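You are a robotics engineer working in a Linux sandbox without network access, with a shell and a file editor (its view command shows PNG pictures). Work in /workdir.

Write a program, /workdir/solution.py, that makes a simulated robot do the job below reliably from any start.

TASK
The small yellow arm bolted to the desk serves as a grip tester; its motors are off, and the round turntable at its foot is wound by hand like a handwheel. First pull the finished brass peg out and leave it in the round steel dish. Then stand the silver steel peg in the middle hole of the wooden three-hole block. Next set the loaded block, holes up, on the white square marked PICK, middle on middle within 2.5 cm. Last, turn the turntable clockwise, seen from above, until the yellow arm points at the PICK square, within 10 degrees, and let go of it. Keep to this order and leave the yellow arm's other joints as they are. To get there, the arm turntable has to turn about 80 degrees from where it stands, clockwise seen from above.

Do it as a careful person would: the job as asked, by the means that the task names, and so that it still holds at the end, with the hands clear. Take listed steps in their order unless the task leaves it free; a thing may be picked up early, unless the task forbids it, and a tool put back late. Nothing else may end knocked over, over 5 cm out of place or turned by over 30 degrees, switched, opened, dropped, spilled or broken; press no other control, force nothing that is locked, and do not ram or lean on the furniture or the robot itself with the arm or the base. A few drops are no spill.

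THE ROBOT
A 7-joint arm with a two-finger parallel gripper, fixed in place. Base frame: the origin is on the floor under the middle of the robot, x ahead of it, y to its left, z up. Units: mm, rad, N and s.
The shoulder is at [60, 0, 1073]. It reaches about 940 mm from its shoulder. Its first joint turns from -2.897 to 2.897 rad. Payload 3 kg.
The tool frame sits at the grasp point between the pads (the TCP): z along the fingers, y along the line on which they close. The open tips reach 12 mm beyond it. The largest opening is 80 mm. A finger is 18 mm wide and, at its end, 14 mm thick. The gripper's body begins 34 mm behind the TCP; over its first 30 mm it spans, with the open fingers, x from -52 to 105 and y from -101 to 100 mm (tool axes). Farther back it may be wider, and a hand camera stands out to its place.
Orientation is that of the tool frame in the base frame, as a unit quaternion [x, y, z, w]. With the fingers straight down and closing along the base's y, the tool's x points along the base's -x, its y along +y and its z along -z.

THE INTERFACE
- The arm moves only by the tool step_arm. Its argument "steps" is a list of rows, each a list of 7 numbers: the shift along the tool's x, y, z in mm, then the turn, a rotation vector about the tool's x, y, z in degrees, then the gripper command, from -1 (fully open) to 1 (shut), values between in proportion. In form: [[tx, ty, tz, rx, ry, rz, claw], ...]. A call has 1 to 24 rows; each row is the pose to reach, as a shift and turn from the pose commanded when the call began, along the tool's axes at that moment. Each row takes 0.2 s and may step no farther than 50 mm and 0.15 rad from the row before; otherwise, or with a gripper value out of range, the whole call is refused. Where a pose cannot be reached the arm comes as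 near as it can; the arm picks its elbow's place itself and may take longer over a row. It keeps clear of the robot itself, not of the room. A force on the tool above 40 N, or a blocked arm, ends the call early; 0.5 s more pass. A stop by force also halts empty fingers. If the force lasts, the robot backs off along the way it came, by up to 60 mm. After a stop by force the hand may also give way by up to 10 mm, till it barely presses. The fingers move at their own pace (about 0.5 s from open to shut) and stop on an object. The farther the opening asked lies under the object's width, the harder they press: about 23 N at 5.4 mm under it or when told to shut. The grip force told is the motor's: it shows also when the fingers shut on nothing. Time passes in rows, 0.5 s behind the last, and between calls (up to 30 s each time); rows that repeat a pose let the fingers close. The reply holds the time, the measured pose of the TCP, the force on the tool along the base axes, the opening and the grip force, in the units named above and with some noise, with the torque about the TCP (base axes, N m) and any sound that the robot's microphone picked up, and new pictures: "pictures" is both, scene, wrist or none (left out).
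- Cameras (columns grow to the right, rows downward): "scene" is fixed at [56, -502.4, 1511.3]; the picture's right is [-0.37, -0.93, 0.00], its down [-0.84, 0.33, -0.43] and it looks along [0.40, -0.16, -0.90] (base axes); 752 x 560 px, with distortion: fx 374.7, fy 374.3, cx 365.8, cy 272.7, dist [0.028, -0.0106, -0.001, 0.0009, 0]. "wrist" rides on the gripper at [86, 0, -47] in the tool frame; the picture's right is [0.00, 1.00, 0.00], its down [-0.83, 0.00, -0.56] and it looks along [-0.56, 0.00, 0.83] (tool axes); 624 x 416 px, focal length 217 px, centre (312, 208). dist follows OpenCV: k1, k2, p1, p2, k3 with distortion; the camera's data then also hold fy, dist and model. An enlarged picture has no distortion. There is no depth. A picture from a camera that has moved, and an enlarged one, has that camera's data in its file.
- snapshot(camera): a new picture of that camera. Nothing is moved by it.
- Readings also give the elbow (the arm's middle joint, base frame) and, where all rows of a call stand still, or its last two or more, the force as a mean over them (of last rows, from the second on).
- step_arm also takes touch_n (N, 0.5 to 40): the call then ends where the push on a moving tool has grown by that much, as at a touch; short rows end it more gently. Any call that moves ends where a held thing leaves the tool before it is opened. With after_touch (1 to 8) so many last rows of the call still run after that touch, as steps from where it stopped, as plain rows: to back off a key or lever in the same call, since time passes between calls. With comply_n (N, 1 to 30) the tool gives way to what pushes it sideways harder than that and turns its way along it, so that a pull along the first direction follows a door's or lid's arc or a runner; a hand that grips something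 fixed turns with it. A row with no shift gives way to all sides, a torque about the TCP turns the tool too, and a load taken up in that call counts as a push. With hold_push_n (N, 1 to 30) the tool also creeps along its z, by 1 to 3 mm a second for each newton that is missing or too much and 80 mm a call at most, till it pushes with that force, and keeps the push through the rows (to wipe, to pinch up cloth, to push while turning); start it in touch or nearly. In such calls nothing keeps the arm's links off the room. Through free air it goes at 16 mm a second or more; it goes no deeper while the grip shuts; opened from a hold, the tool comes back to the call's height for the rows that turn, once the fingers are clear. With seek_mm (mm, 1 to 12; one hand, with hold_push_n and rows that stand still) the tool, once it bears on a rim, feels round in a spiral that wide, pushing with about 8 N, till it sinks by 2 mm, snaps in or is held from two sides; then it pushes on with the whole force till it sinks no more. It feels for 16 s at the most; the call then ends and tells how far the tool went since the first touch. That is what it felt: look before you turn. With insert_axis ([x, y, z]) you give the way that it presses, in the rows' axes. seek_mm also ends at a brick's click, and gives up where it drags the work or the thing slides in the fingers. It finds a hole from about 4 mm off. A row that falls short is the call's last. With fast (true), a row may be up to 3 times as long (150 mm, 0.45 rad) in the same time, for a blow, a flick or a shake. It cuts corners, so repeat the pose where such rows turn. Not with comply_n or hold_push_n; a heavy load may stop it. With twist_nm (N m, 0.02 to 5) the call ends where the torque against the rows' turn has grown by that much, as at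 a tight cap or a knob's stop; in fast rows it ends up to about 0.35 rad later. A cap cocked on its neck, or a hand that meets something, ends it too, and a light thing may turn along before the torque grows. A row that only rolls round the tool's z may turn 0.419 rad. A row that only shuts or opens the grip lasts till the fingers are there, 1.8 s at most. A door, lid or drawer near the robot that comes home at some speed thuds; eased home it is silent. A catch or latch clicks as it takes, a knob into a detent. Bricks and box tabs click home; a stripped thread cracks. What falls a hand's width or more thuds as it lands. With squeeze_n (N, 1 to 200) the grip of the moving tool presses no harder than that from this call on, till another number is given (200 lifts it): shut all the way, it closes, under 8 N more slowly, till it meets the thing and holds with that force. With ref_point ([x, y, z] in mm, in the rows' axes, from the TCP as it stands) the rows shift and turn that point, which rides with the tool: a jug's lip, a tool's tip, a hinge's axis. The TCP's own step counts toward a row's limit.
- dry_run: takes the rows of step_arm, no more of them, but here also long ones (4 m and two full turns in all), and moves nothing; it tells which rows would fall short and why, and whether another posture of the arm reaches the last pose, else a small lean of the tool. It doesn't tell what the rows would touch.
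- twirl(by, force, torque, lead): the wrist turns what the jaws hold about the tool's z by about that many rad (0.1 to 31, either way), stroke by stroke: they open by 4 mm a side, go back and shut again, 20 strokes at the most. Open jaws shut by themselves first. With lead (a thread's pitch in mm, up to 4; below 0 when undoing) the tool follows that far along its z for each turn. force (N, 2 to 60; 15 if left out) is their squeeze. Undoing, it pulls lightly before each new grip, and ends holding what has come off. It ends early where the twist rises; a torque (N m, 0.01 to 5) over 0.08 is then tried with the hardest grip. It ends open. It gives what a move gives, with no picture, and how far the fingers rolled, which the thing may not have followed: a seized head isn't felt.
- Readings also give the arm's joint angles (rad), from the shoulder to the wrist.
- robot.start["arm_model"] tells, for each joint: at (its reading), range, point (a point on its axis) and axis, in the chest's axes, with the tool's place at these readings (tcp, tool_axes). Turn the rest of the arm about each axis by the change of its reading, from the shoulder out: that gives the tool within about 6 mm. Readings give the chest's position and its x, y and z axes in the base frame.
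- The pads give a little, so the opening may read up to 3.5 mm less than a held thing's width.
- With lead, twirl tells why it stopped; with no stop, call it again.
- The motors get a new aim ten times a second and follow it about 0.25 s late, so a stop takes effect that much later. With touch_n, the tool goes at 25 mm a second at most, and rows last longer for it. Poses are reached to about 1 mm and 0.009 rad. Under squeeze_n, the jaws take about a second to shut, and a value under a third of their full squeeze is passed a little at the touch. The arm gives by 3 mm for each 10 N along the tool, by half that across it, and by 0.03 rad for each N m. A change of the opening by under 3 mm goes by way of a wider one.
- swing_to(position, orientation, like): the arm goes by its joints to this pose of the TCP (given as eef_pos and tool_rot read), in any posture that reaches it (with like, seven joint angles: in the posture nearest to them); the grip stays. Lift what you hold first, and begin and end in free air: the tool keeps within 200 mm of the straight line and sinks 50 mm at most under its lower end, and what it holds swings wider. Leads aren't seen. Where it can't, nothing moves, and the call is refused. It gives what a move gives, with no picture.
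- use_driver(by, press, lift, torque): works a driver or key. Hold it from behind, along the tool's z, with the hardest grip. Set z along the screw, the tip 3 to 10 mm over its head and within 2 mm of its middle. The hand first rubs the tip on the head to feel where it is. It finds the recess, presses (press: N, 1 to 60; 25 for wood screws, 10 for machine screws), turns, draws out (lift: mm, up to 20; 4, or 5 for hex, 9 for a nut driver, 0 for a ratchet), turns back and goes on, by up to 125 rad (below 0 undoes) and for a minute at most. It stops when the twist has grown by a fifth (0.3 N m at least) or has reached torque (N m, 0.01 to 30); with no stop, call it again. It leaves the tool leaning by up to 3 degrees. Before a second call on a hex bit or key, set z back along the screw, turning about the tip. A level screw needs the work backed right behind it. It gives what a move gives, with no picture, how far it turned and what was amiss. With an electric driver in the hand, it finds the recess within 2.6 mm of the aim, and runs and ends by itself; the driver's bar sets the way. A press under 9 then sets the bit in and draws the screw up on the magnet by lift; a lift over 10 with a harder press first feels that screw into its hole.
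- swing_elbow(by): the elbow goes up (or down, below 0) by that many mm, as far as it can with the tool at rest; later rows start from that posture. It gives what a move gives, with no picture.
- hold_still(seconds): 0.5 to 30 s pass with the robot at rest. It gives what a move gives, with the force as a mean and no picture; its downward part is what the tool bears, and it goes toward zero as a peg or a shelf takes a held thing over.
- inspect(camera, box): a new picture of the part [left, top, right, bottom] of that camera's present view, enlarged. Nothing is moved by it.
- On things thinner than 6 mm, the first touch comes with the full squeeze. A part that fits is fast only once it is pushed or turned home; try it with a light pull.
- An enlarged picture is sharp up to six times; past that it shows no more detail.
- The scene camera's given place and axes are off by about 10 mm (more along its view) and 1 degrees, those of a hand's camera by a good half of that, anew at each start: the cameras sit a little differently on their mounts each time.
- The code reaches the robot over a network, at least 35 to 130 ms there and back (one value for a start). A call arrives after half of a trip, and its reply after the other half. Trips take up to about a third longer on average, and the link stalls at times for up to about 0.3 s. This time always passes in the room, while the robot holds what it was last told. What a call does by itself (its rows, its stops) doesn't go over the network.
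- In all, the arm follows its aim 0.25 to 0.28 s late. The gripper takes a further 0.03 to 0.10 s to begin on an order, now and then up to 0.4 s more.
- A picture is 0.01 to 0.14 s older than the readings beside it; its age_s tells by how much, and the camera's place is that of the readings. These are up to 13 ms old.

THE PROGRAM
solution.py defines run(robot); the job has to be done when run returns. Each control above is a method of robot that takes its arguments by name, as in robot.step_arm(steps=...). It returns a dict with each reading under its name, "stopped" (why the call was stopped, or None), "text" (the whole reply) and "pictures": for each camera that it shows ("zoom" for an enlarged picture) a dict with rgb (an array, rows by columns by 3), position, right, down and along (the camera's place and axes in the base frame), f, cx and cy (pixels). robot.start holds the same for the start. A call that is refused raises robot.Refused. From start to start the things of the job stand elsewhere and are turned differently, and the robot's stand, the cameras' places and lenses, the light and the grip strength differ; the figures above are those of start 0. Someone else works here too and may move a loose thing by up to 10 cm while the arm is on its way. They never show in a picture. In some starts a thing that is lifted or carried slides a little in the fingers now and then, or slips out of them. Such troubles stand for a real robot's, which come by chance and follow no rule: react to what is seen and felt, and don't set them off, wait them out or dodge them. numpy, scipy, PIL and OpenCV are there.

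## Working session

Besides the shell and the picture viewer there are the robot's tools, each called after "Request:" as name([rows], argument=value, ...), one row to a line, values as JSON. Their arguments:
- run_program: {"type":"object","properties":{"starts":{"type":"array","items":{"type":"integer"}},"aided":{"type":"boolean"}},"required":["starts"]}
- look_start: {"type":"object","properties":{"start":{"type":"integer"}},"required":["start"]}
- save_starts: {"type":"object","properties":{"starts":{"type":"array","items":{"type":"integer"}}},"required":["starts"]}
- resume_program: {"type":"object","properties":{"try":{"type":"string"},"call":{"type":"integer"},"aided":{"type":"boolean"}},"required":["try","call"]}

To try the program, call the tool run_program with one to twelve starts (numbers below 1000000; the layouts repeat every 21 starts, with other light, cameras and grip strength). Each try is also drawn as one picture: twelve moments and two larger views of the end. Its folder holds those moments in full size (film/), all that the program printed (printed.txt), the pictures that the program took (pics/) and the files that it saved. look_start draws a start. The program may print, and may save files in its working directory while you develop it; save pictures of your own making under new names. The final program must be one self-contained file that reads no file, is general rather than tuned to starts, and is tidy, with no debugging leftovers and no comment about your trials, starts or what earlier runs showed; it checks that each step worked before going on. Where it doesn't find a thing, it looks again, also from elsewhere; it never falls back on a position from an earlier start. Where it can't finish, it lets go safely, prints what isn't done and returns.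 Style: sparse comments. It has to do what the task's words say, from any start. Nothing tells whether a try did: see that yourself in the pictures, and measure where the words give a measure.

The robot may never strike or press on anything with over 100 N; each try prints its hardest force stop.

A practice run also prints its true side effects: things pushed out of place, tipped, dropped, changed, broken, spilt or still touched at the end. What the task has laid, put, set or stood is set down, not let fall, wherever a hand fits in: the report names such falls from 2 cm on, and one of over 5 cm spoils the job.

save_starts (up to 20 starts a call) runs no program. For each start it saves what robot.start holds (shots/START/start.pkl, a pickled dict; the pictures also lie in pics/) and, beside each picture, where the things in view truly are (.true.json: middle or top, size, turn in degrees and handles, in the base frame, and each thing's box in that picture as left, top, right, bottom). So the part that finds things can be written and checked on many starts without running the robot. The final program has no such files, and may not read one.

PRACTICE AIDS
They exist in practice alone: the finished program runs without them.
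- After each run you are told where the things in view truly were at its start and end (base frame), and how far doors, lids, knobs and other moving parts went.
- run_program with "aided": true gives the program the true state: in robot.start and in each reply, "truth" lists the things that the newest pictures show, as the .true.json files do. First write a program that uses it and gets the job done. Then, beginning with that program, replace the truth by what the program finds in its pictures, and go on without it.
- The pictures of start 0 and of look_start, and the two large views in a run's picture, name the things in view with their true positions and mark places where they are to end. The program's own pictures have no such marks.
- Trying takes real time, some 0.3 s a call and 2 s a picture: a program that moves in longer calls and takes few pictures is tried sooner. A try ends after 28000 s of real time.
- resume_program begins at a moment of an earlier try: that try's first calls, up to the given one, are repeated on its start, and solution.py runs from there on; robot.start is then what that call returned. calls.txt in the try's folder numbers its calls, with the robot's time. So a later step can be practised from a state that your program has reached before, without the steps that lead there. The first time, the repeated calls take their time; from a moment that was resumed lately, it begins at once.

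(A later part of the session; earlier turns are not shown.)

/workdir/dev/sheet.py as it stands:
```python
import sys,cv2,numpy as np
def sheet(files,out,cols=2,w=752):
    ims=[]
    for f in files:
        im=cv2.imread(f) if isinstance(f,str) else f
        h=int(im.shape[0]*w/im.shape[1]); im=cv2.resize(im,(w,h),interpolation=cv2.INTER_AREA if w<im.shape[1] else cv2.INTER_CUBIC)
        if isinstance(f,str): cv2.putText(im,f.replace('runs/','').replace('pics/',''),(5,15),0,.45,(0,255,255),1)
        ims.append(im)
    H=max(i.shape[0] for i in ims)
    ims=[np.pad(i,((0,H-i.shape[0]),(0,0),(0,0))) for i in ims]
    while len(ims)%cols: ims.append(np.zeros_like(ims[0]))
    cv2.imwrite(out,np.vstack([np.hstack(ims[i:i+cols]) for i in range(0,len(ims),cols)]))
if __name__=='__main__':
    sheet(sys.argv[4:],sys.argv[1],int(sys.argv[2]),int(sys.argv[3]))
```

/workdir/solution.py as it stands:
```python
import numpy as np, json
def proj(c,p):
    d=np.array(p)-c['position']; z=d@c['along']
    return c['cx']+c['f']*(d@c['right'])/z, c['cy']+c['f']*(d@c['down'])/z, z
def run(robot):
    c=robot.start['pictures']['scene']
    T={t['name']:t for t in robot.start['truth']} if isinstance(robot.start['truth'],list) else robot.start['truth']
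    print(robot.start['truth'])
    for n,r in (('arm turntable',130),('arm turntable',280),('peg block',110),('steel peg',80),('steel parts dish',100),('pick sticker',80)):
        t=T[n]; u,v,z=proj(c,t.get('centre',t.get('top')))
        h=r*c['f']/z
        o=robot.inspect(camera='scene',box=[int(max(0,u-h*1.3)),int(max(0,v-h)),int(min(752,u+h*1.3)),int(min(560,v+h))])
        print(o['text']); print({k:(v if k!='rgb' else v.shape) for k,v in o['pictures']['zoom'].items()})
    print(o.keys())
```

View /workdir/dev/a.png

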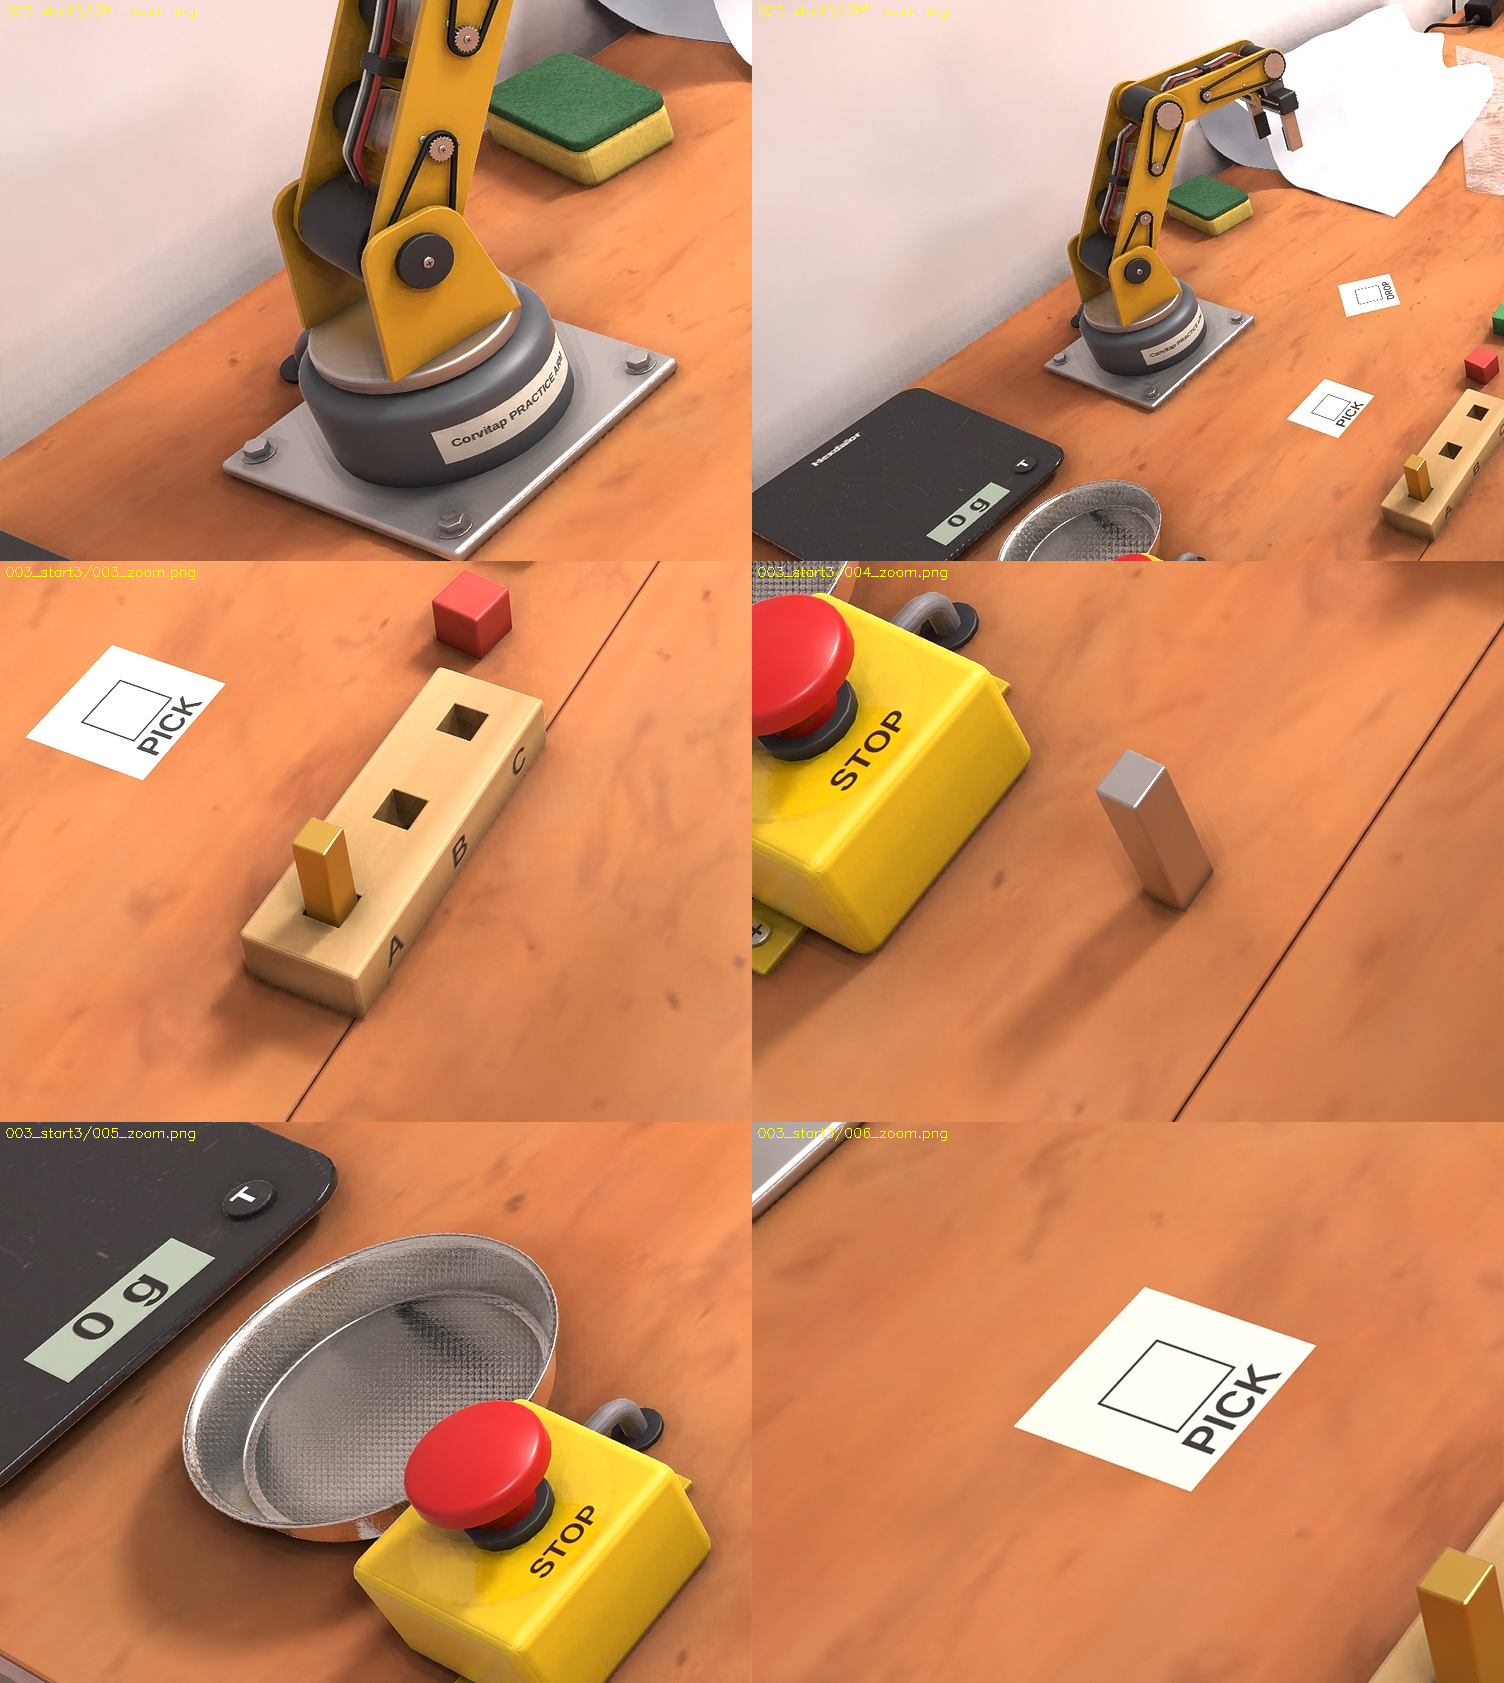

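View /workdir/dev/b.png

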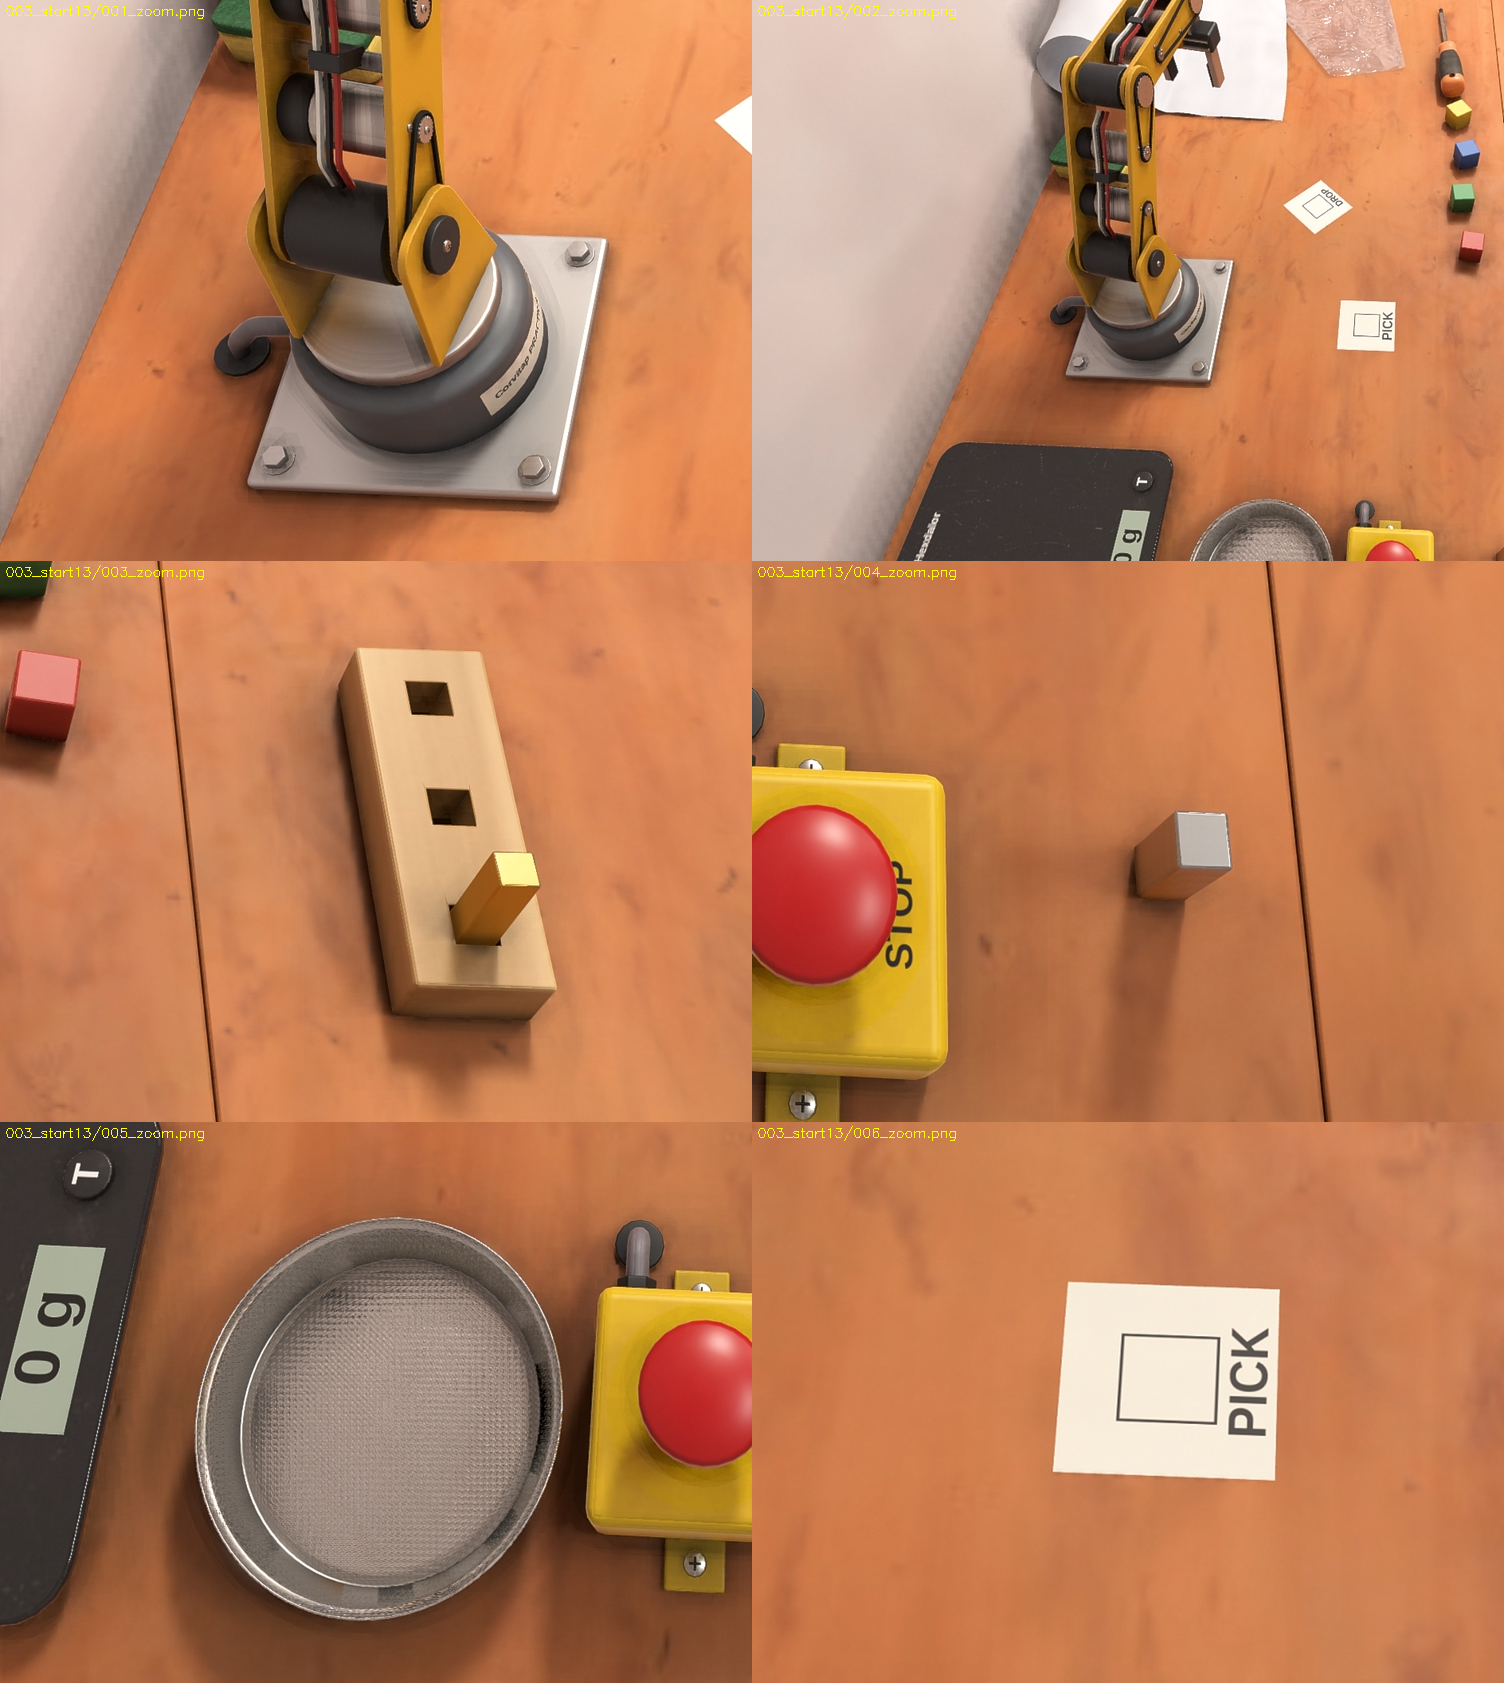

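```bash
cd /workdir; cat > dev/base0.py <<'EOF'
import numpy as np, json, pickle
from scipy.spatial.transform import Rotation as Rot
def rz(a): return Rot.from_rotvec([0,0,a]).as_matrix()
def rv(v): return Rot.from_rotvec(v).as_matrix()
DOWN=np.diag([-1.,1,-1])
def tool(yaw,pitch=0,roll=0):
    # yaw: heading of -x tool; pitch>0: fingers lean toward the heading
    return rz(yaw)@rv([0,-pitch,0])@rv([roll,0,0])@DOWN
def proj(c,p):
    d=np.array(p)-c['position']; z=d@c['along']
    return c['cx']+c['f']*(d@c['right'])/z, c['cy']+c['f']*(d@c['down'])/z, z
class A:
    def __init__(s,robot):
        s.r=robot; s.o=robot.start; s.claw=-1 if s.o['grip_width']>70 else 1
    @property
    def p(s): return np.array(s.o['eef_pos'],float)
    @property
    def R(s): return Rot.from_quat(s.o['tool_rot']).as_matrix()
    def go(s,p,R=None,step=40,claw=None,hold=0,**kw):
        if claw is not None: s.claw=claw
        R=s.R if R is None else R
        for _ in range(6):
            d=s.R.T@(np.array(p)-s.p); w=Rot.from_matrix(s.R.T@R).as_rotvec()
            n=int(max(1,np.ceil(max(np.linalg.norm(d)/step,np.linalg.norm(w)/.13))))
            rows=[[*(d*i/n),*np.degrees(w*i/n),s.claw] for i in range(1,n+1)]
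            rows+=[rows[-1]]*hold
            s.o=s.r.step_arm(steps=[[float(x) for x in r] for r in rows[:24]],**kw)
            if n<=24 or s.o['stopped']: break
        print('go',np.round(p,1),'err',np.round(s.p-p,2),np.round(Rot.from_matrix(s.R@R.T).as_rotvec(),4),'F',s.o['contact_force'],'T',s.o['ft_torque'],'w',s.o['grip_width'],s.o['stopped'],np.round(s.o['joint angles'],2))
        return s.o
    def zoom(s,cam,P,r):
        c=s.r.start['pictures']['scene'] if cam=='scene' else s.wcam()
        H,W=s.r.start['pictures'][cam]['rgb'].shape[:2]
        u,v,z=proj(c,P); h=r*c['f']/z; k=W/H
        return s.r.inspect(camera=cam,box=[int(max(0,u-h*k)),int(max(0,v-h)),int(min(W,u+h*k)),int(min(H,v+h))])
    def wcam(s):
        R=s.R
        return dict(position=s.p+R@[86,0,-47],right=R@[0,1,0],down=R@[-.827,0,-.562],along=R@[-.562,0,.827],f=217.3,cx=312,cy=208)
EOF
cat dev/base0.py > solution.py; cat >> solution.py <<'EOF'
def run(robot):
    a=A(robot)
    T={t['name']:t for t in robot.start['truth']}
    c=np.array(T['arm turntable']['pivot'])
    a.go([500,100,1050],tool(0)); a.go([500,100,1050],tool(0)); a.go([500,100,1050],tool(0))
    a.zoom('scene',a.p+[0,0,60],130)
    a.go([500,100,1050],tool(1.2));a.zoom('scene',a.p+[0,0,60],130)
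    a.go([500,100,1050],tool(1.2+1.57));a.zoom('scene',a.p+[0,0,60],130)
    a.go([500,100,1050],tool(1.2))
    a.go([500,100,1050],tool(-.37),claw=1);a.zoom('scene',a.p+[0,0,60],130)
    o=robot.snapshot(camera='wrist'); print(o['text'])
    a.go([680,80,930],tool(0,.3),claw=-1); o=robot.snapshot(camera='wrist')
    a.zoom('wrist',c,100)
    a.go([800,250,950],tool(-1.,.3)); o=robot.snapshot(camera='wrist')
    a.zoom('wrist',c,100)
    a.go([650,100,1000],tool(0,.3))
    a.go([650,-20,950],tool(-.17,.6)); o=robot.snapshot(camera='wrist')
    a.zoom('wrist',c+[0,-100,80],170)
    print(a.o['text'])
    print(robot.dry_run(steps=[[-100,0,0,0,0,0,-1],[-200,0,0,0,0,0,-1],[-300,0,100,0,0,0,-1],[-400,0,100,0,0,0,-1]]))
EOF
```

```text
(no output)
```

Request:
run_program(starts=[3], aided=true)

```text
start 3: the program ran to its end; ended at 26 s after 23 calls; force stops 0; side effects: none; picture: runs/004_start3/film.png
truly, at the start (base frame, mm): brass peg middle [521.0, 149.0, 796.0], turned -90.0 degrees; steel parts dish middle [741.0, 302.0, 777.0], turned 10.0 degrees; steel peg middle [540.0, 310.0, 790.0], turned -90.0 degrees; peg hole b top [521.0, 99.0, 766.0], turned -90.0 degrees; peg block middle [521.0, 99.0, 773.0], turned -90.0 degrees; pick sticker top [670.0, 80.0, 760.0], turned -90.0 degrees; arm turntable middle [900.0, 80.0, 852.0], turned to 80.0 degrees (shut 0.0, open 90.0); test cube middle [555.0, -164.0, 772.0], turned -71.0 degrees; test cube middle [563.0, -236.0, 772.0], turned -57.0 degrees; test cube middle [563.0, -92.0, 772.0], turned -85.0 degrees; test cube middle [555.0, -20.0, 772.0], turned -99.0 degrees; cross screwdriver middle [575.0, -380.0, 775.0], turned -86.0 degrees
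truly, at the end (base frame, mm): brass peg middle [521.0, 149.0, 796.0], turned -90.0 degrees; steel parts dish middle [741.0, 302.0, 777.0], turned 10.0 degrees; steel peg middle [540.0, 310.0, 790.0], turned -90.0 degrees; peg hole b top [521.0, 99.0, 766.0], turned -90.0 degrees; peg block middle [521.0, 99.0, 773.0], turned -90.0 degrees; pick sticker top [670.0, 80.0, 760.0], turned -90.0 degrees; arm turntable middle [900.0, 80.0, 852.0], turned to 80.0 degrees (shut 0.0, open 90.0); test cube middle [555.0, -20.0, 772.0], turned -99.0 degrees; test cube middle [563.0, -92.0, 772.0], turned -85.0 degrees; left gripper jaw middle [836.0, -128.0, 924.0], slid to 0.0 (shut 0.0, open 21.0); forearm link middle [872.0, -79.0, 998.0], turned to 55.0 degrees (shut 0.0, open 120.0); arm wrist link middle [862.0, -133.0, 963.0], turned to 90.0 degrees (shut 0.0, open 90.0); upper arm link middle [891.0, 30.0, 948.0], turned to 35.0 degrees (shut 0.0, open 85.0); test cube middle [555.0, -164.0, 772.0], turned -71.0 degrees; right gripper jaw middle [889.0, -138.0, 924.0], slid to 0.0 (shut 0.0, open 21.0); test cube middle [563.0, -236.0, 772.0], turned -57.0 degrees
truly, parts that move: arm turntable turns from 0 (shut) to 90 (open) degrees: 80 at the start, 80 to 80 on the way, 80 at the end; emergency stop knob slides from 0 (shut) to 7 (open) mm: 0 at the start, 0 to 0 on the way, 0 at the end; upper arm link turns from 0 (shut) to 85 (open) degrees: 35 at the start, 35 to 35 on the way, 35 at the end; forearm link turns from 0 (shut) to 120 (open) degrees: 55 at the start, 55 to 55 on the way, 55 at the end; left gripper jaw slides from 0 (shut) to 21 (open) mm: 0 at the start, 0 to 0 on the way, 0 at the end; arm wrist link turns from 0 (shut) to 90 (open) degrees: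 90 at the start, 90 to 90 on the way, 90 at the end; bench scale tare button slides from 0 (shut) to 2 (open) mm: -0 at the start, -0 to -0 on the way, -0 at the end; right gripper jaw slides from 0 (shut) to 21 (open) mm: 0 at the start, 0 to 0 on the way, 0 at the end
s the last pose from here)', 'would fall short': 'row 4 (row 4: the arm is stretched; short by 88.0 mm and 0.0 rad; no clear posture reaches the last pose from here)', 'truth': [{'name': 'brass peg', 'centre': [521.0, 149.0, 796.0], 'size': [14.0, 14.0, 60.0], 'yaw': -90.0, 'tilt': 0, 'foot_top_z': [766.0, 826.0]}, {'name': 'steel parts dish', 'centre': [741.0, 302.0, 777.0], 'size': [120.0, 117.0, 34.0], 'yaw': 10.0, 'tilt': 0, 'foot_top_z': [760.0, 794.0]}, {'name': 'steel peg', 'centre': [540.0, 310.0, 790.0], 'size': [14.0, 14.0, 60.0], 'yaw': -90.0, 'tilt': 0, 'foot_top_z': [760.0, 820.0]}, {'name': 'peg hole b', 'top': [521.0, 99.0, 766.0], 'size': [16.0, 16.0], 'yaw': -90.0}, {'name': 'peg block', 'centre': [521.0, 99.0, 773.0], 'size': [150.0, 50.0, 26.0], 'yaw': -90.0, 'tilt': 0, 'foot_top_z': [760.0, 786.0]}, {'name': 'pick sticker', 'top': [670.0, 80.0, 760.0], 'size': [36.0, 36.0], 'yaw': -90.0}, {'name': 'arm turntable', 'centre': [900.0, 80.0, 852.0], 'moves': 'turns', 'axis': [0.0, 0.0, 1.0], 'pivot': [900.0, 80.0, 820.0], 'now': 80.0, 'shut_open': [0.0, 90.0]}, {'name': 'test cube', 'centre': [555.0, -20.0, 772.0], 'size': [25.0, 25.0, 25.0], 'yaw': -99.0, 'tilt': 0, 'foot_top_z': [760.0, 785.0]}, {'name': 'test cube', 'centre': [563.0, -92.0, 772.0], 'size': [25.0, 25.0, 25.0], 'yaw': -85.0, 'tilt': 0, 'foot_top_z': [760.0, 785.0]}, {'name': 'left gripper jaw', 'centre': [836.0, -128.0, 924.0], 'moves': 'slides', 'axis': [0.98, -0.17, 0.0], 'now': 0.0, 'shut_open': [0.0, 21.0]}, {'name':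 'forearm link', 'centre': [872.0, -79.0, 998.0], 'moves': 'turns', 'axis': [0.98, -0.17, 0.0], 'pivot': [885.0, -5.0, 998.0], 'now': 55.0, 'shut_open': [0.0, 120.0]}, {'name': 'arm wrist link', 'centre': [862.0, -133.0, 963.0], 'moves': 'turns', 'axis': [0.98, -0.17, 0.0], 'pivot': [862.0, -133.0, 998.0], 'now': 90.0, 'shut_open': [0.0, 90.0]}, {'name': 'upper arm link', 'centre': [891.0, 30.0, 948.0], 'moves': 'turns', 'axis': [0.98, -0.17, 0.0], 'pivot': [900.0, 80.0, 875.0], 'now': 35.0, 'shut_open': [0.0, 85.0]}, {'name': 'test cube', 'centre': [555.0, -164.0, 772.0], 'size': [25.0, 25.0, 25.0], 'yaw': -71.0, 'tilt': 0, 'foot_top_z': [760.0, 785.0]}, {'name': 'right gripper jaw', 'centre': [889.0, -138.0, 924.0], 'moves': 'slides', 'axis': [-0.98, 0.17, 0.0], 'now': 0.0, 'shut_open': [0.0, 21.0]}, {'name': 'test cube', 'centre': [563.0, -236.0, 772.0], 'size': [25.0, 25.0, 25.0], 'yaw': -57.0, 'tilt': 0, 'foot_top_z': [760.0, 785.0]}], 'pictures': {}}
```

```bash
cd /workdir; cut -c1-260 runs/004_start3/printed.txt; ls runs/004_start3/pics/*.png; python3 dev/sheet.py dev/a.png 2 752 $(ls runs/004_start3/pics/*zoom*.png | head -4); python3 dev/sheet.py dev/b.png 2 752 $(ls runs/004_start3/pics/*.png | tail -7)
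```

```text
go [ 500  100 1050] err [-0.1  1.1  0. ] [-0.002  0.002  0.   ] F [0.6, 0.1, 0.4] T [-0.01, -0.01, -0.03] w 79.8 None [-0.13 -0.28  0.34  2.42  0.11  1.    0.14]
go [ 500  100 1050] err [ 0.3 -0.6  0. ] [0. 0. 0.] F [-0.1, 0.9, -0.6] T [0.02, 0.06, -0.02] w 79.8 None [-0.13 -0.28  0.34  2.42  0.11  0.99  0.14]
go [ 500  100 1050] err [ 0.2  0.6 -0.1] [0. 0. 0.] F [0.1, -0.5, 0.2] T [-0.01, -0.01, 0.03] w 79.8 None [-0.13 -0.28  0.34  2.42  0.11  0.99  0.14]
go [ 500  100 1050] err [-0.4 -0.5  0.6] [-0.0011  0.0016  0.0026] F [-0.1, 1.7, 0.1] T [0.0, 0.01, 0.0] w 79.8 None [ 0.03 -0.27  0.19  2.42  0.06  0.99 -1.02]
go [ 500  100 1050] err [-0.4 -0.5  0. ] [ 0.0012 -0.0043  0.0015] F [0.6, -0.2, 0.5] T [0.02, 0.01, 0.01] w 79.8 None [ 0.22 -0.27 -0.    2.42  0.    0.98 -2.55]
go [ 500  100 1050] err [ 0.4 -0.4 -0.7] [-0.0005 -0.0028 -0.009 ] F [0.5, -0.3, -0.1] T [-0.01, 0.01, 0.0] w 79.8 None [ 0.01 -0.27  0.21  2.42  0.06  0.98 -1.02]
go [ 500  100 1050] err [-0.1  0.6 -0.2] [0.0027 0.0036 0.0019] F [-0.3, -0.4, -0.7] T [0.03, 0.03, 0.01] w 0.2 None [-0.16 -0.28  0.37  2.42  0.13  1.    0.49]
taken
go [680  80 930] err [0.4 0.3 0.6] [-0.0009  0.0049  0.0059] F [-0.9, 0.8, 0.0] T [-0.03, 0.03, -0.03] w 79.8 None [-0.18  0.33  0.3   2.14 -0.31  0.41  0.35]
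go [800 250 950] err [-0.1 -0.2  0.9] [ 0.0005 -0.0024 -0.0021] F [0.2, 0.3, 0.0] T [0.0, 0.03, -0.02] w 79.8 None [ 0.35  0.87  0.06  1.09 -0.37  1.15  1.54]
go [ 650  100 1000] err [-0.6 -0.3 -1.2] [ 0.0014 -0.0033  0.0043] F [0.0, 0.0, -0.2] T [0.01, 0.0, 0.0] w 79.8 None [-0.1   0.12  0.27  2.22 -0.16  0.51  0.29]
go [650 -20 950] err [0.  0.6 0.4] [ 0.0004 -0.0016 -0.0081] F [0.6, 1.0, -0.7] T [-0.04, -0.02, 0.02] w 79.8 None [ 0.07  0.2  -0.22  2.36 -0.89 -0.02  0.94]
clock: 25.5
eef_pos: [650.0, -19.4, 950.4]
tool_rot: [0.085, 0.951, -0.026, 0.295]
contact_force: [0.6, 1.0, -0.7]
ft_torque: [-0.04, -0.02, 0.02]
grip_width: 79.8
gripper_force: 0.1
joint angles: [0.066, 0.204, -0.216, 2.356, -0.888, -0.024, 0.939]
elbow: [203.8, -10.0, 1368.0]
joints allow a turn about the tool's z of: [2.967, -4.887]
chest position: [0.1, -0.1, 1073.3]
chest axes: [[1.0, 0.0, -0.0001], [0.0, 1.0, 0.0], [0.0001, 0.0, 1.0]]
{'stopped': None, 'text': 'would fall short: row 4 (row 4: the arm is stretched; short by 88.0 mm and 0.0 rad; no clear posture reaches the last pose from here)', 'would fall short': 'row 4 (row 4: the arm is stretched; short by 88.0 mm and 0.0 rad; no clear p
runs/004_start3/pics/000_scene.png
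runs/004_start3/pics/000_wrist.png
runs/004_start3/pics/004_zoom.png
runs/004_start3/pics/007_zoom.png
runs/004_start3/pics/009_zoom.png
runs/004_start3/pics/013_zoom.png
runs/004_start3/pics/014_wrist.png
runs/004_start3/pics/017_wrist.png
runs/004_start3/pics/018_zoom.png
runs/004_start3/pics/020_wrist.png
runs/004_start3/pics/021_zoom.png
runs/004_start3/pics/025_wrist.png
runs/004_start3/pics/026_zoom.png
```

View /workdir/dev/a.png

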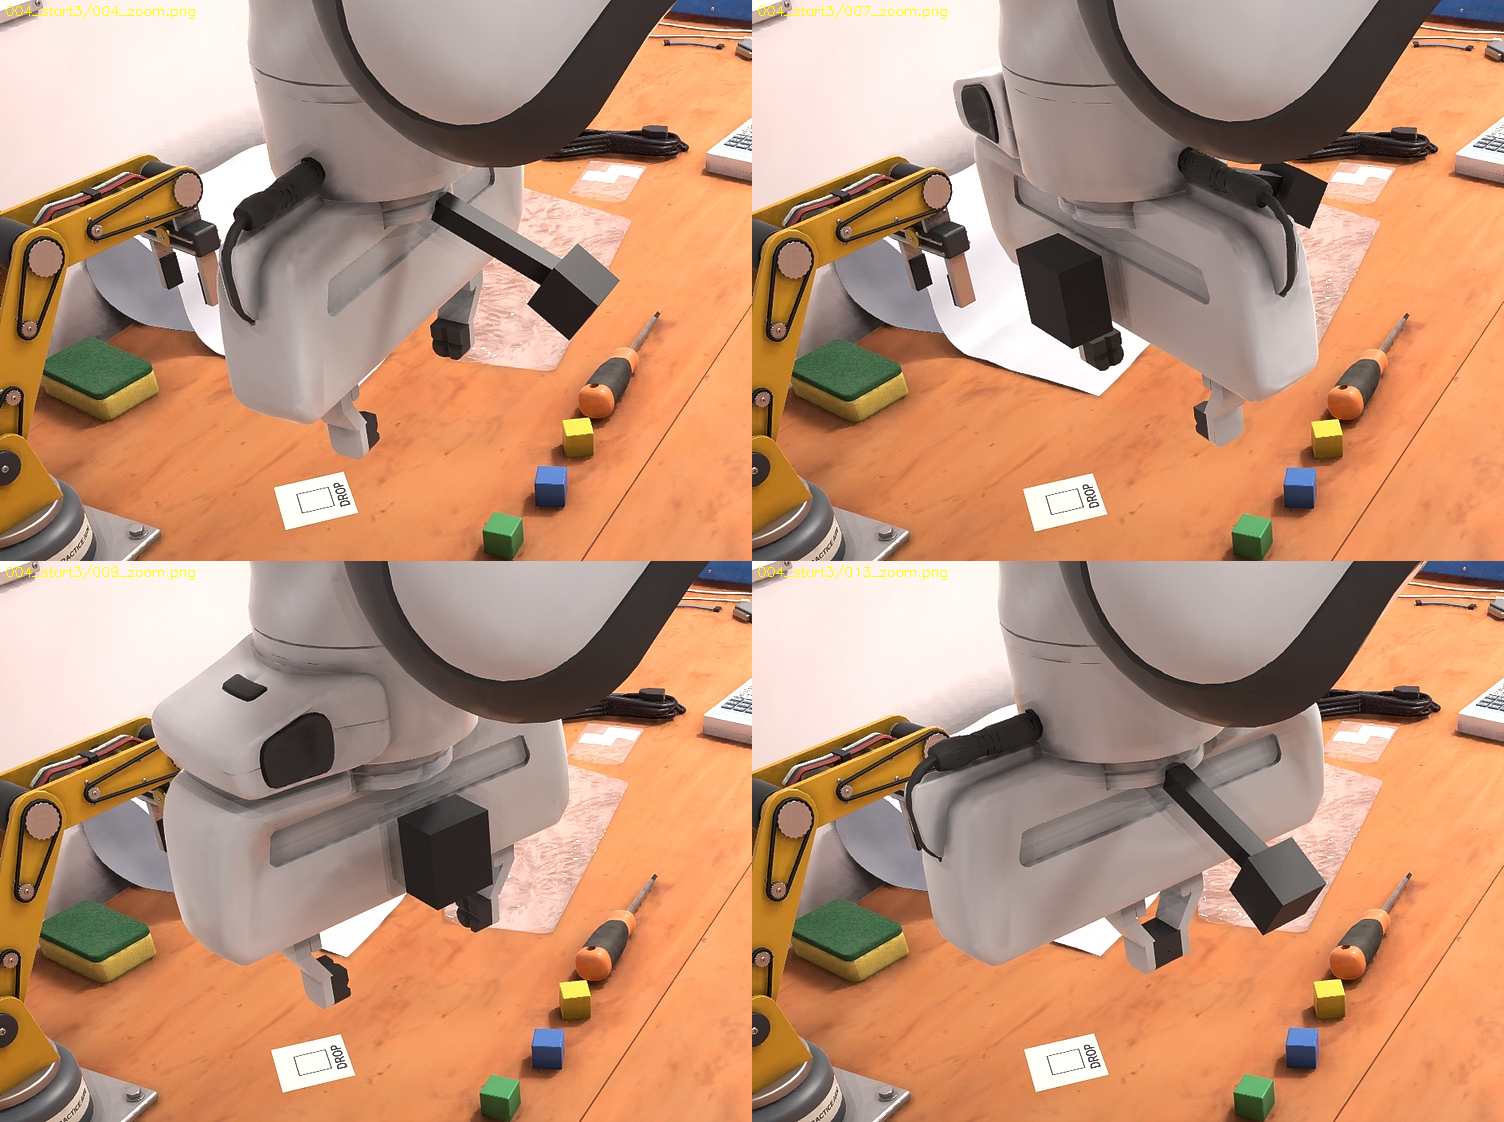

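View /workdir/dev/b.png

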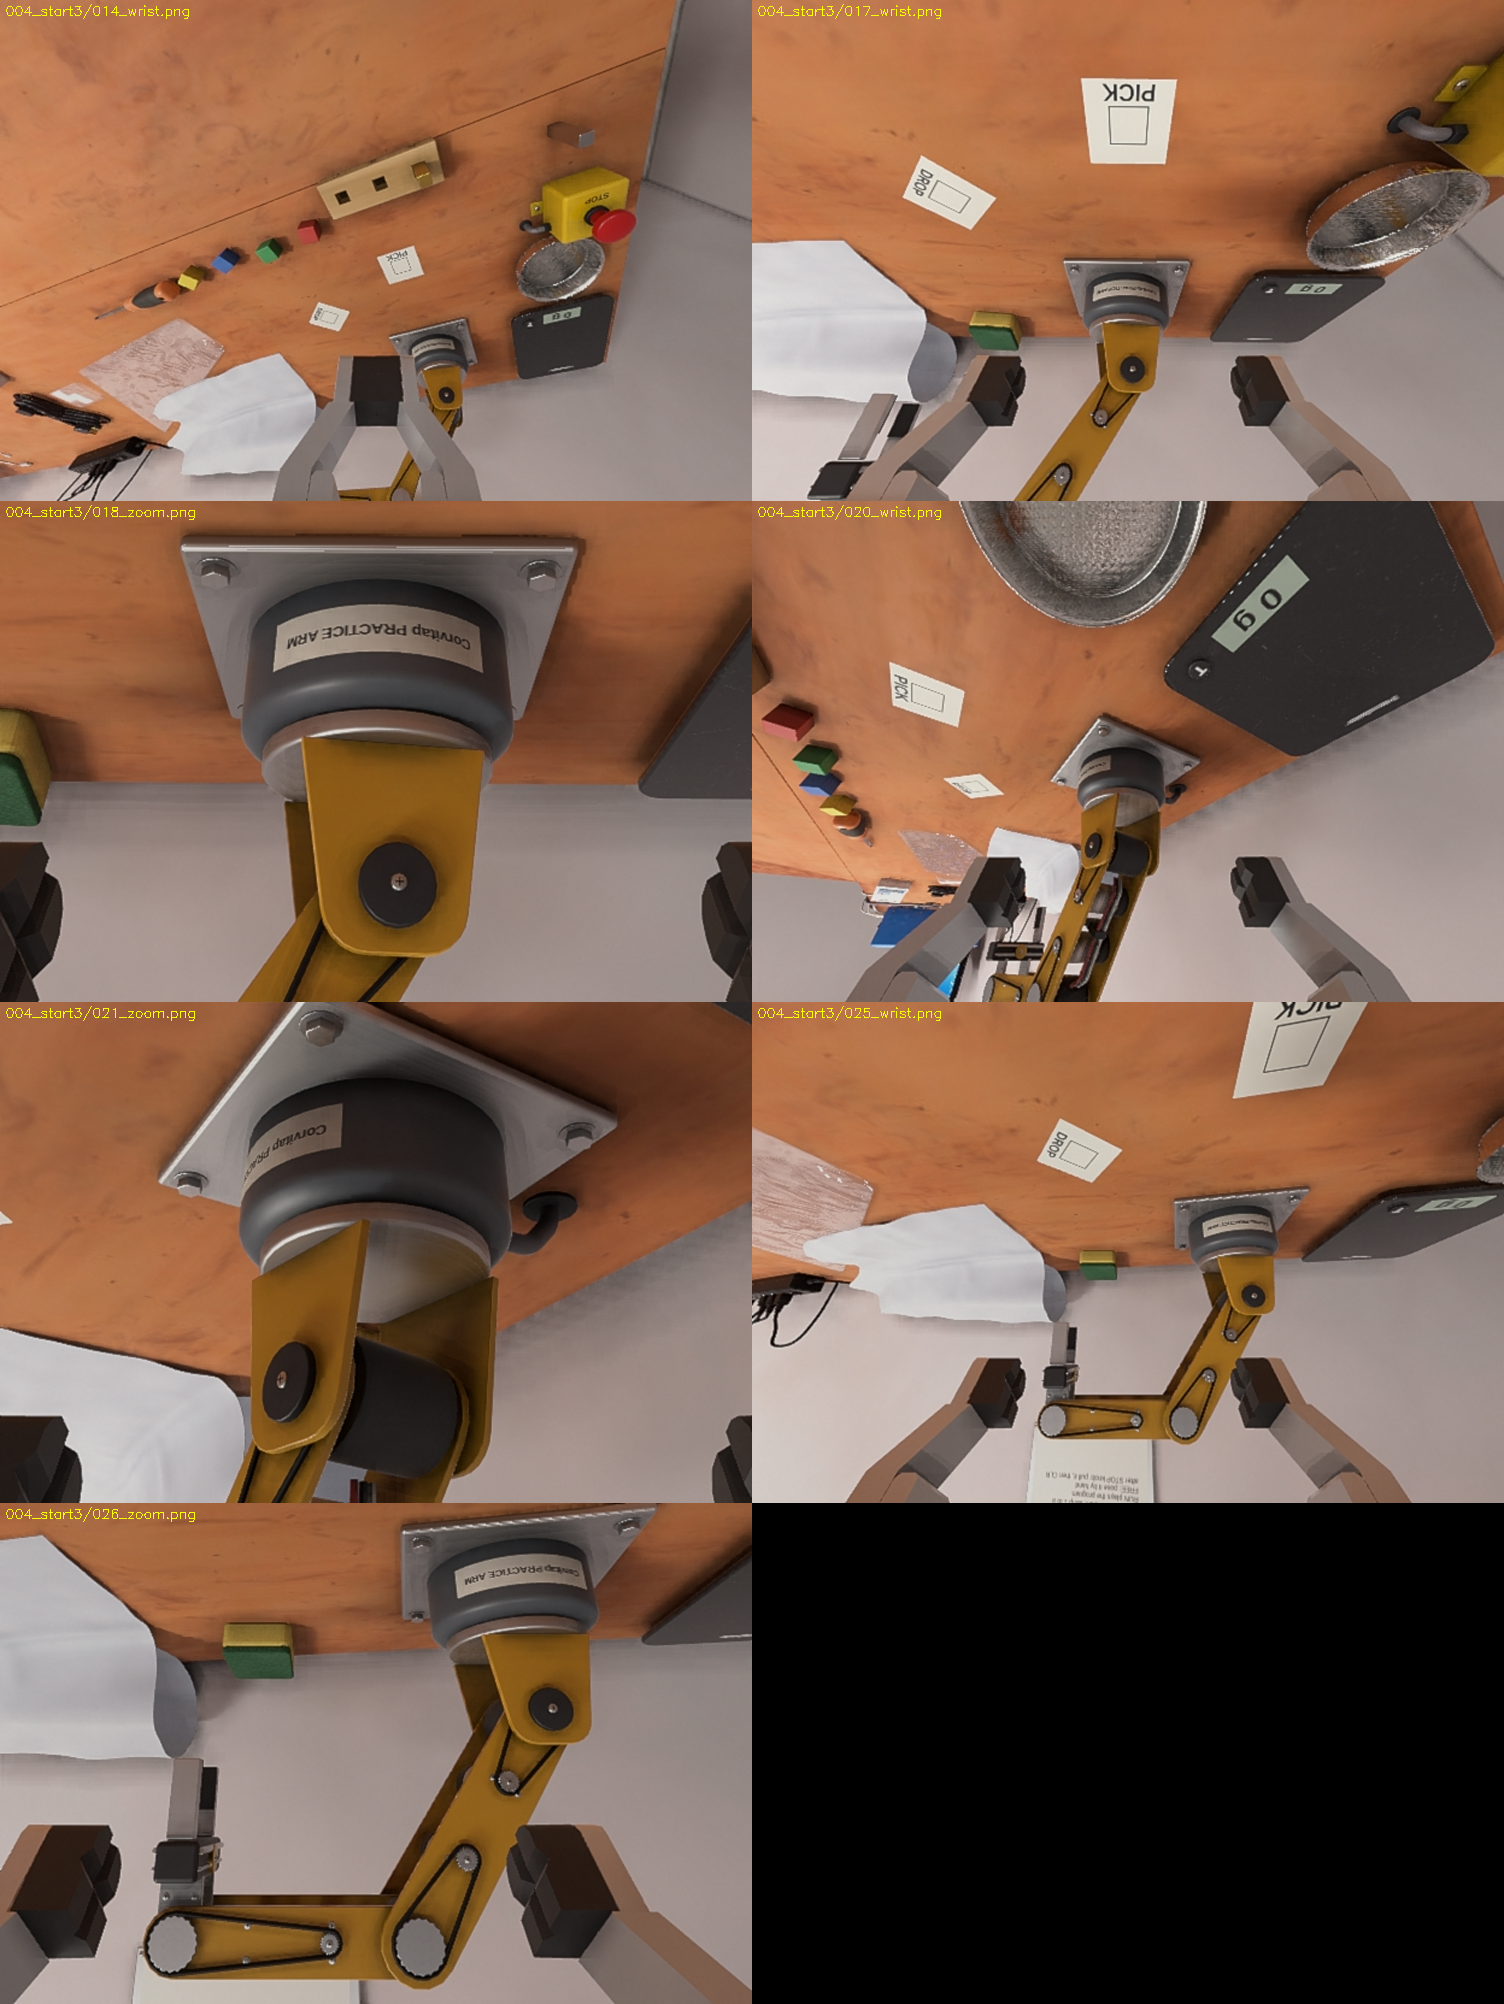

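```bash
cd /workdir; cat > dev/tri.py <<'EOF'
import json,numpy as np
from scipy.optimize import least_squares
from scipy.spatial.transform import Rotation as Rot
def cam(f):
    c=json.load(open(f)); return {k:(np.array(v) if isinstance(v,list) else v) for k,v in c.items()}
def ray(c,u,v):
    d=c['along']+c['right']*(u-c['cx'])/c['f']+c['down']*(v-c['cy'])/c['f']; return d/np.linalg.norm(d)
def tri(obs):
    A=np.zeros((3,3));b=np.zeros(3)
    for c,u,v in obs:
        d=ray(c,u,v);M=np.eye(3)-np.outer(d,d);A+=M;b+=M@c['position']
    p=np.linalg.solve(A,b)
    return p,[round(float(np.linalg.norm(np.cross(p-c['position'],ray(c,u,v)))),1) for c,u,v in obs]
def onz(c,u,v,z):
    d=ray(c,u,v); return c['position']+d*(z-c['position'][2])/d[2]
if __name__=='__main__':
    D='runs/004_start3/pics/'
    C={n:cam(D+n+'_zoom.json') for n in('018','021','026')}
    off={'018':501,'021':1002,'026':1503}; k=624/752
    F={'bolt+':dict(a=(542,576),b=(320,1031),c=(629,1527)),'bolt-':dict(a=(215,575),b=(190,1185),c=(421,1545)),
    'rear':dict(a=(482,751),b=(362,1220),c=(588,1636)),'front':dict(a=(303,738),b=(253,1279),c=(483,1637)),'hub':dict(a=(399,882),b=(281,1380),c=(553,1708)),
    'plate-':dict(a=(181,541),b=(160,1178),c=(403,1527))}
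    nm=dict(a='018',b='021',c='026')
    Rz=Rot.from_euler('z',-260,degrees=True).as_matrix()
    for n,o in F.items():
        p,e=tri([(C[nm[x]],u*k,(v-off[nm[x]])*k) for x,(u,v) in o.items()]); print(n,np.round(p,1),e,'arm frame',np.round(Rz@(p-[900,80,0]),1))
    for n,(u,v) in dict(discL=(262,772),discR=(492,772),drumL=(243,722),drumR=(514,722)).items():
        c=C['018'];d=ray(c,u*k,(v-501)*k); q=np.array([900,80])-c['position'][:2]; dd=d[:2]/np.linalg.norm(d[:2]); t=q@dd
        print(n,dd[0]*q[1]-dd[1]*q[0], c['position'][2]+d[2]*t/np.linalg.norm(d[:2]))
    for n,(u,v,r) in dict(disclow=(378,710,50),disctop=(378,724,50),drumlow=(378,579,62)).items():
        c=C['018'];d=ray(c,u*k,(v-501)*k); print(n,c['position']+d*(900-r-c['position'][0])/d[0])
    print(Rz@(onz(C['021'],498*k,(1278-1002)*k,820)-[900,80,0]))
    c=C['026']; n=np.array([np.cos(np.radians(170)),np.sin(np.radians(170)),0])
    for nme,(u,v,o) in dict(cheektopR=(590,1730,38),cheektop=(560,1745,38),cheektopL=(512,1728,38),elbow=(421,1945,32),elbowtop=(421,1989,32),elbowR=(459,1955,32),wrist=(171,1943,30),wristL=(143,1943,30),tip=(185,1759,28),upF=(388,1893,32),upF0=(502,1700,32),upR0=(566,1746,32),foreLow=(300,1907,28),foreTop=(300,1979,28)).items():
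        d=ray(c,u*k,(v-1503)*k); t=(o-(c['position']-[900,80,0])@n)/(d@n); print(nme,np.round(Rz@(c['position']+t*d-[900,80,0]),1))
EOF
python3 dev/tri.py
```

```text
bolt+ [838.1 138.8 775.9] [0.9, 0.8, 0.5] arm frame [-47.2 -71.2 775.9]
bolt- [837.8  16.1 775.6] [0.9, 0.3, 0.8] arm frame [ 73.7 -50.1 775.6]
rear [870.7 115.6 831.4] [1.2, 0.1, 1.1] arm frame [-30.  -35.  831.4]
front [859.5  51.  831.2] [1.2, 0.9, 2.0] arm frame [ 35.6 -34.9 831.2]
hub [859.7  84.3 879. ] [1.2, 0.5, 0.8] arm frame [  2.8 -40.5 879. ]
plate- [826.3   4.7 768.8] [0.6, 0.9, 0.7] arm frame [ 86.9 -59.5 768.8]
discL 46.770136954365725 829.6447584647289
discR -43.10351375812409 829.1111988809765
drumL 56.1415669981437 810.5010552969227
drumR -53.51040105523897 809.9267956566102
disclow [850.          78.34517649 824.1595499 ]
disctop [850.          78.36704149 829.35434699]
drumlow [838.          78.11265097 777.19552692]
[-15.54609124  52.58620689 820.        ]
cheektopR [-16.7 -38.  891.6]
cheektop [  2.2 -38.  900.2]
cheektopL [ 28.3 -38.  890.5]
elbow [ 88.5 -32.  999.8]
elbowtop [  90.   -32.  1018.6]
elbowR [  69.6  -32.  1004.1]
wrist [217.1 -30.  999.5]
wristL [231.6 -30.  999.6]
tip [219.3 -28.  907. ]
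upF [104.1 -32.  976.3]
upF0 [ 29.5 -32.  872.6]
upR0 [ -4.1 -32.  899.9]
foreLow [150.7 -28.  983.4]
foreTop [ 150.4  -28.  1015.5]
```

```bash
cd /workdir; cat > dev/panda.py <<'EOF'
import numpy as np
from scipy.spatial.transform import Rotation as Rot
DH=[(0,0,0),(0,0,-90),(0,316,90),(82.5,0,90),(-82.5,384,-90),(0,0,90),(88,0,90)]
LO=np.array([-2.862,-1.728,-2.862,0.105,-2.862,-0.576,-3.648]);HI=np.array([2.862,1.728,2.862,3.037,2.862,3.124,2.077])
def frames(qq,sh=(60,0,1073)):
    q=[qq[0],qq[1],qq[2],-qq[3],qq[4],np.pi-qq[5],qq[6]+np.pi/4]
    T=np.eye(4);T[:3,3]=sh;F=[]
    for (a,d,al),t in zip(DH,q):
        ca,sa=np.cos(np.radians(al)),np.sin(np.radians(al));ct,st=np.cos(t),np.sin(t)
        T=T@np.array([[ct,-st,0,a],[st*ca,ct*ca,-sa,-d*sa],[st*sa,ct*sa,ca,d*ca],[0,0,0,1]]);F.append(T)
    E=np.eye(4);E[:3,:3]=Rot.from_euler('z',135,degrees=True).as_matrix();E[2,3]=207
    F.append(T@E);return F
if __name__=='__main__':
    import pickle
    for s in (0,2,3,15,16):
        d=pickle.load(open(f'shots/{s}/start.pkl','rb'));F=frames(d['arm_model']['at']);print(np.round(F[-1][:3,3]-d['eef_pos'],1),np.round(Rot.from_matrix(F[-1][:3,:3]).as_quat(),3),np.round(F[3][:3,3]-d['elbow']))
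    import json,cv2
    from scipy.optimize import least_squares
    obs=[]
    for s in range(21):
        d=pickle.load(open(f'shots/{s}/start.pkl','rb'));t=json.load(open(f'shots/{s}/pics/000_scene.true.json'))
        T={x['name']:x for x in t['things']}
        if 'box' in T['arm turntable']: obs.append((d['pictures']['scene'],T['arm turntable'],T['pick sticker']['yaw']))
    print(len(obs))
    def box(c,P):
        d=P-c['position'];x=d@c['right']/(d@c['along']);y=d@c['down']/(d@c['along']);r=x*x+y*y;k=1+c['dist'][0]*r+c['dist'][1]*r*r
        u=c['cx']+c['f']*x*k;v=c['cy']+c['fy']*y*k;return np.array([u.min(),v.min(),u.max(),v.max()])
    for rot in (0,80):
        def res(x):
            r=[]
            for c,t,yaw in obs:
                P=np.array([[a*x[0],b*x[1],z*x[2]] for a in(-1,1) for b in(-1,1) for z in(-1,1)])@Rot.from_euler('z',yaw+270+rot,degrees=True).as_matrix().T+t['centre']
                e=box(c,P)-t['box']; r+=[e[2]-e[0],e[3]-e[1]]
            return r
        o=least_squares(res,[45,45,32]);print(rot,o.x,np.std(o.fun))
EOF
python3 dev/panda.py
```

```text
[ 0.1  0.  -0.1] [-0.  1.  0. -0.] [-2.  2. -0.]
[-0.  -0.1 -0.3] [ 0.  1.  0. -0.] [ 0. -1.  1.]
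[-0.2  0.2 -0.1] [ 0.  1.  0. -0.] [-2.  1.  1.]
[0.1 0.  0.1] [ 0.  1.  0. -0.] [-1.  1. -2.]
[-0.1  0.1  0. ] [0. 1. 0. 0.] [1. 1. 1.]
21
0 [32.21971361 31.67182671 28.60142906] 5.545525211128803
80 [32.87298858 32.69341811 28.24346889] 5.290733448848922
```

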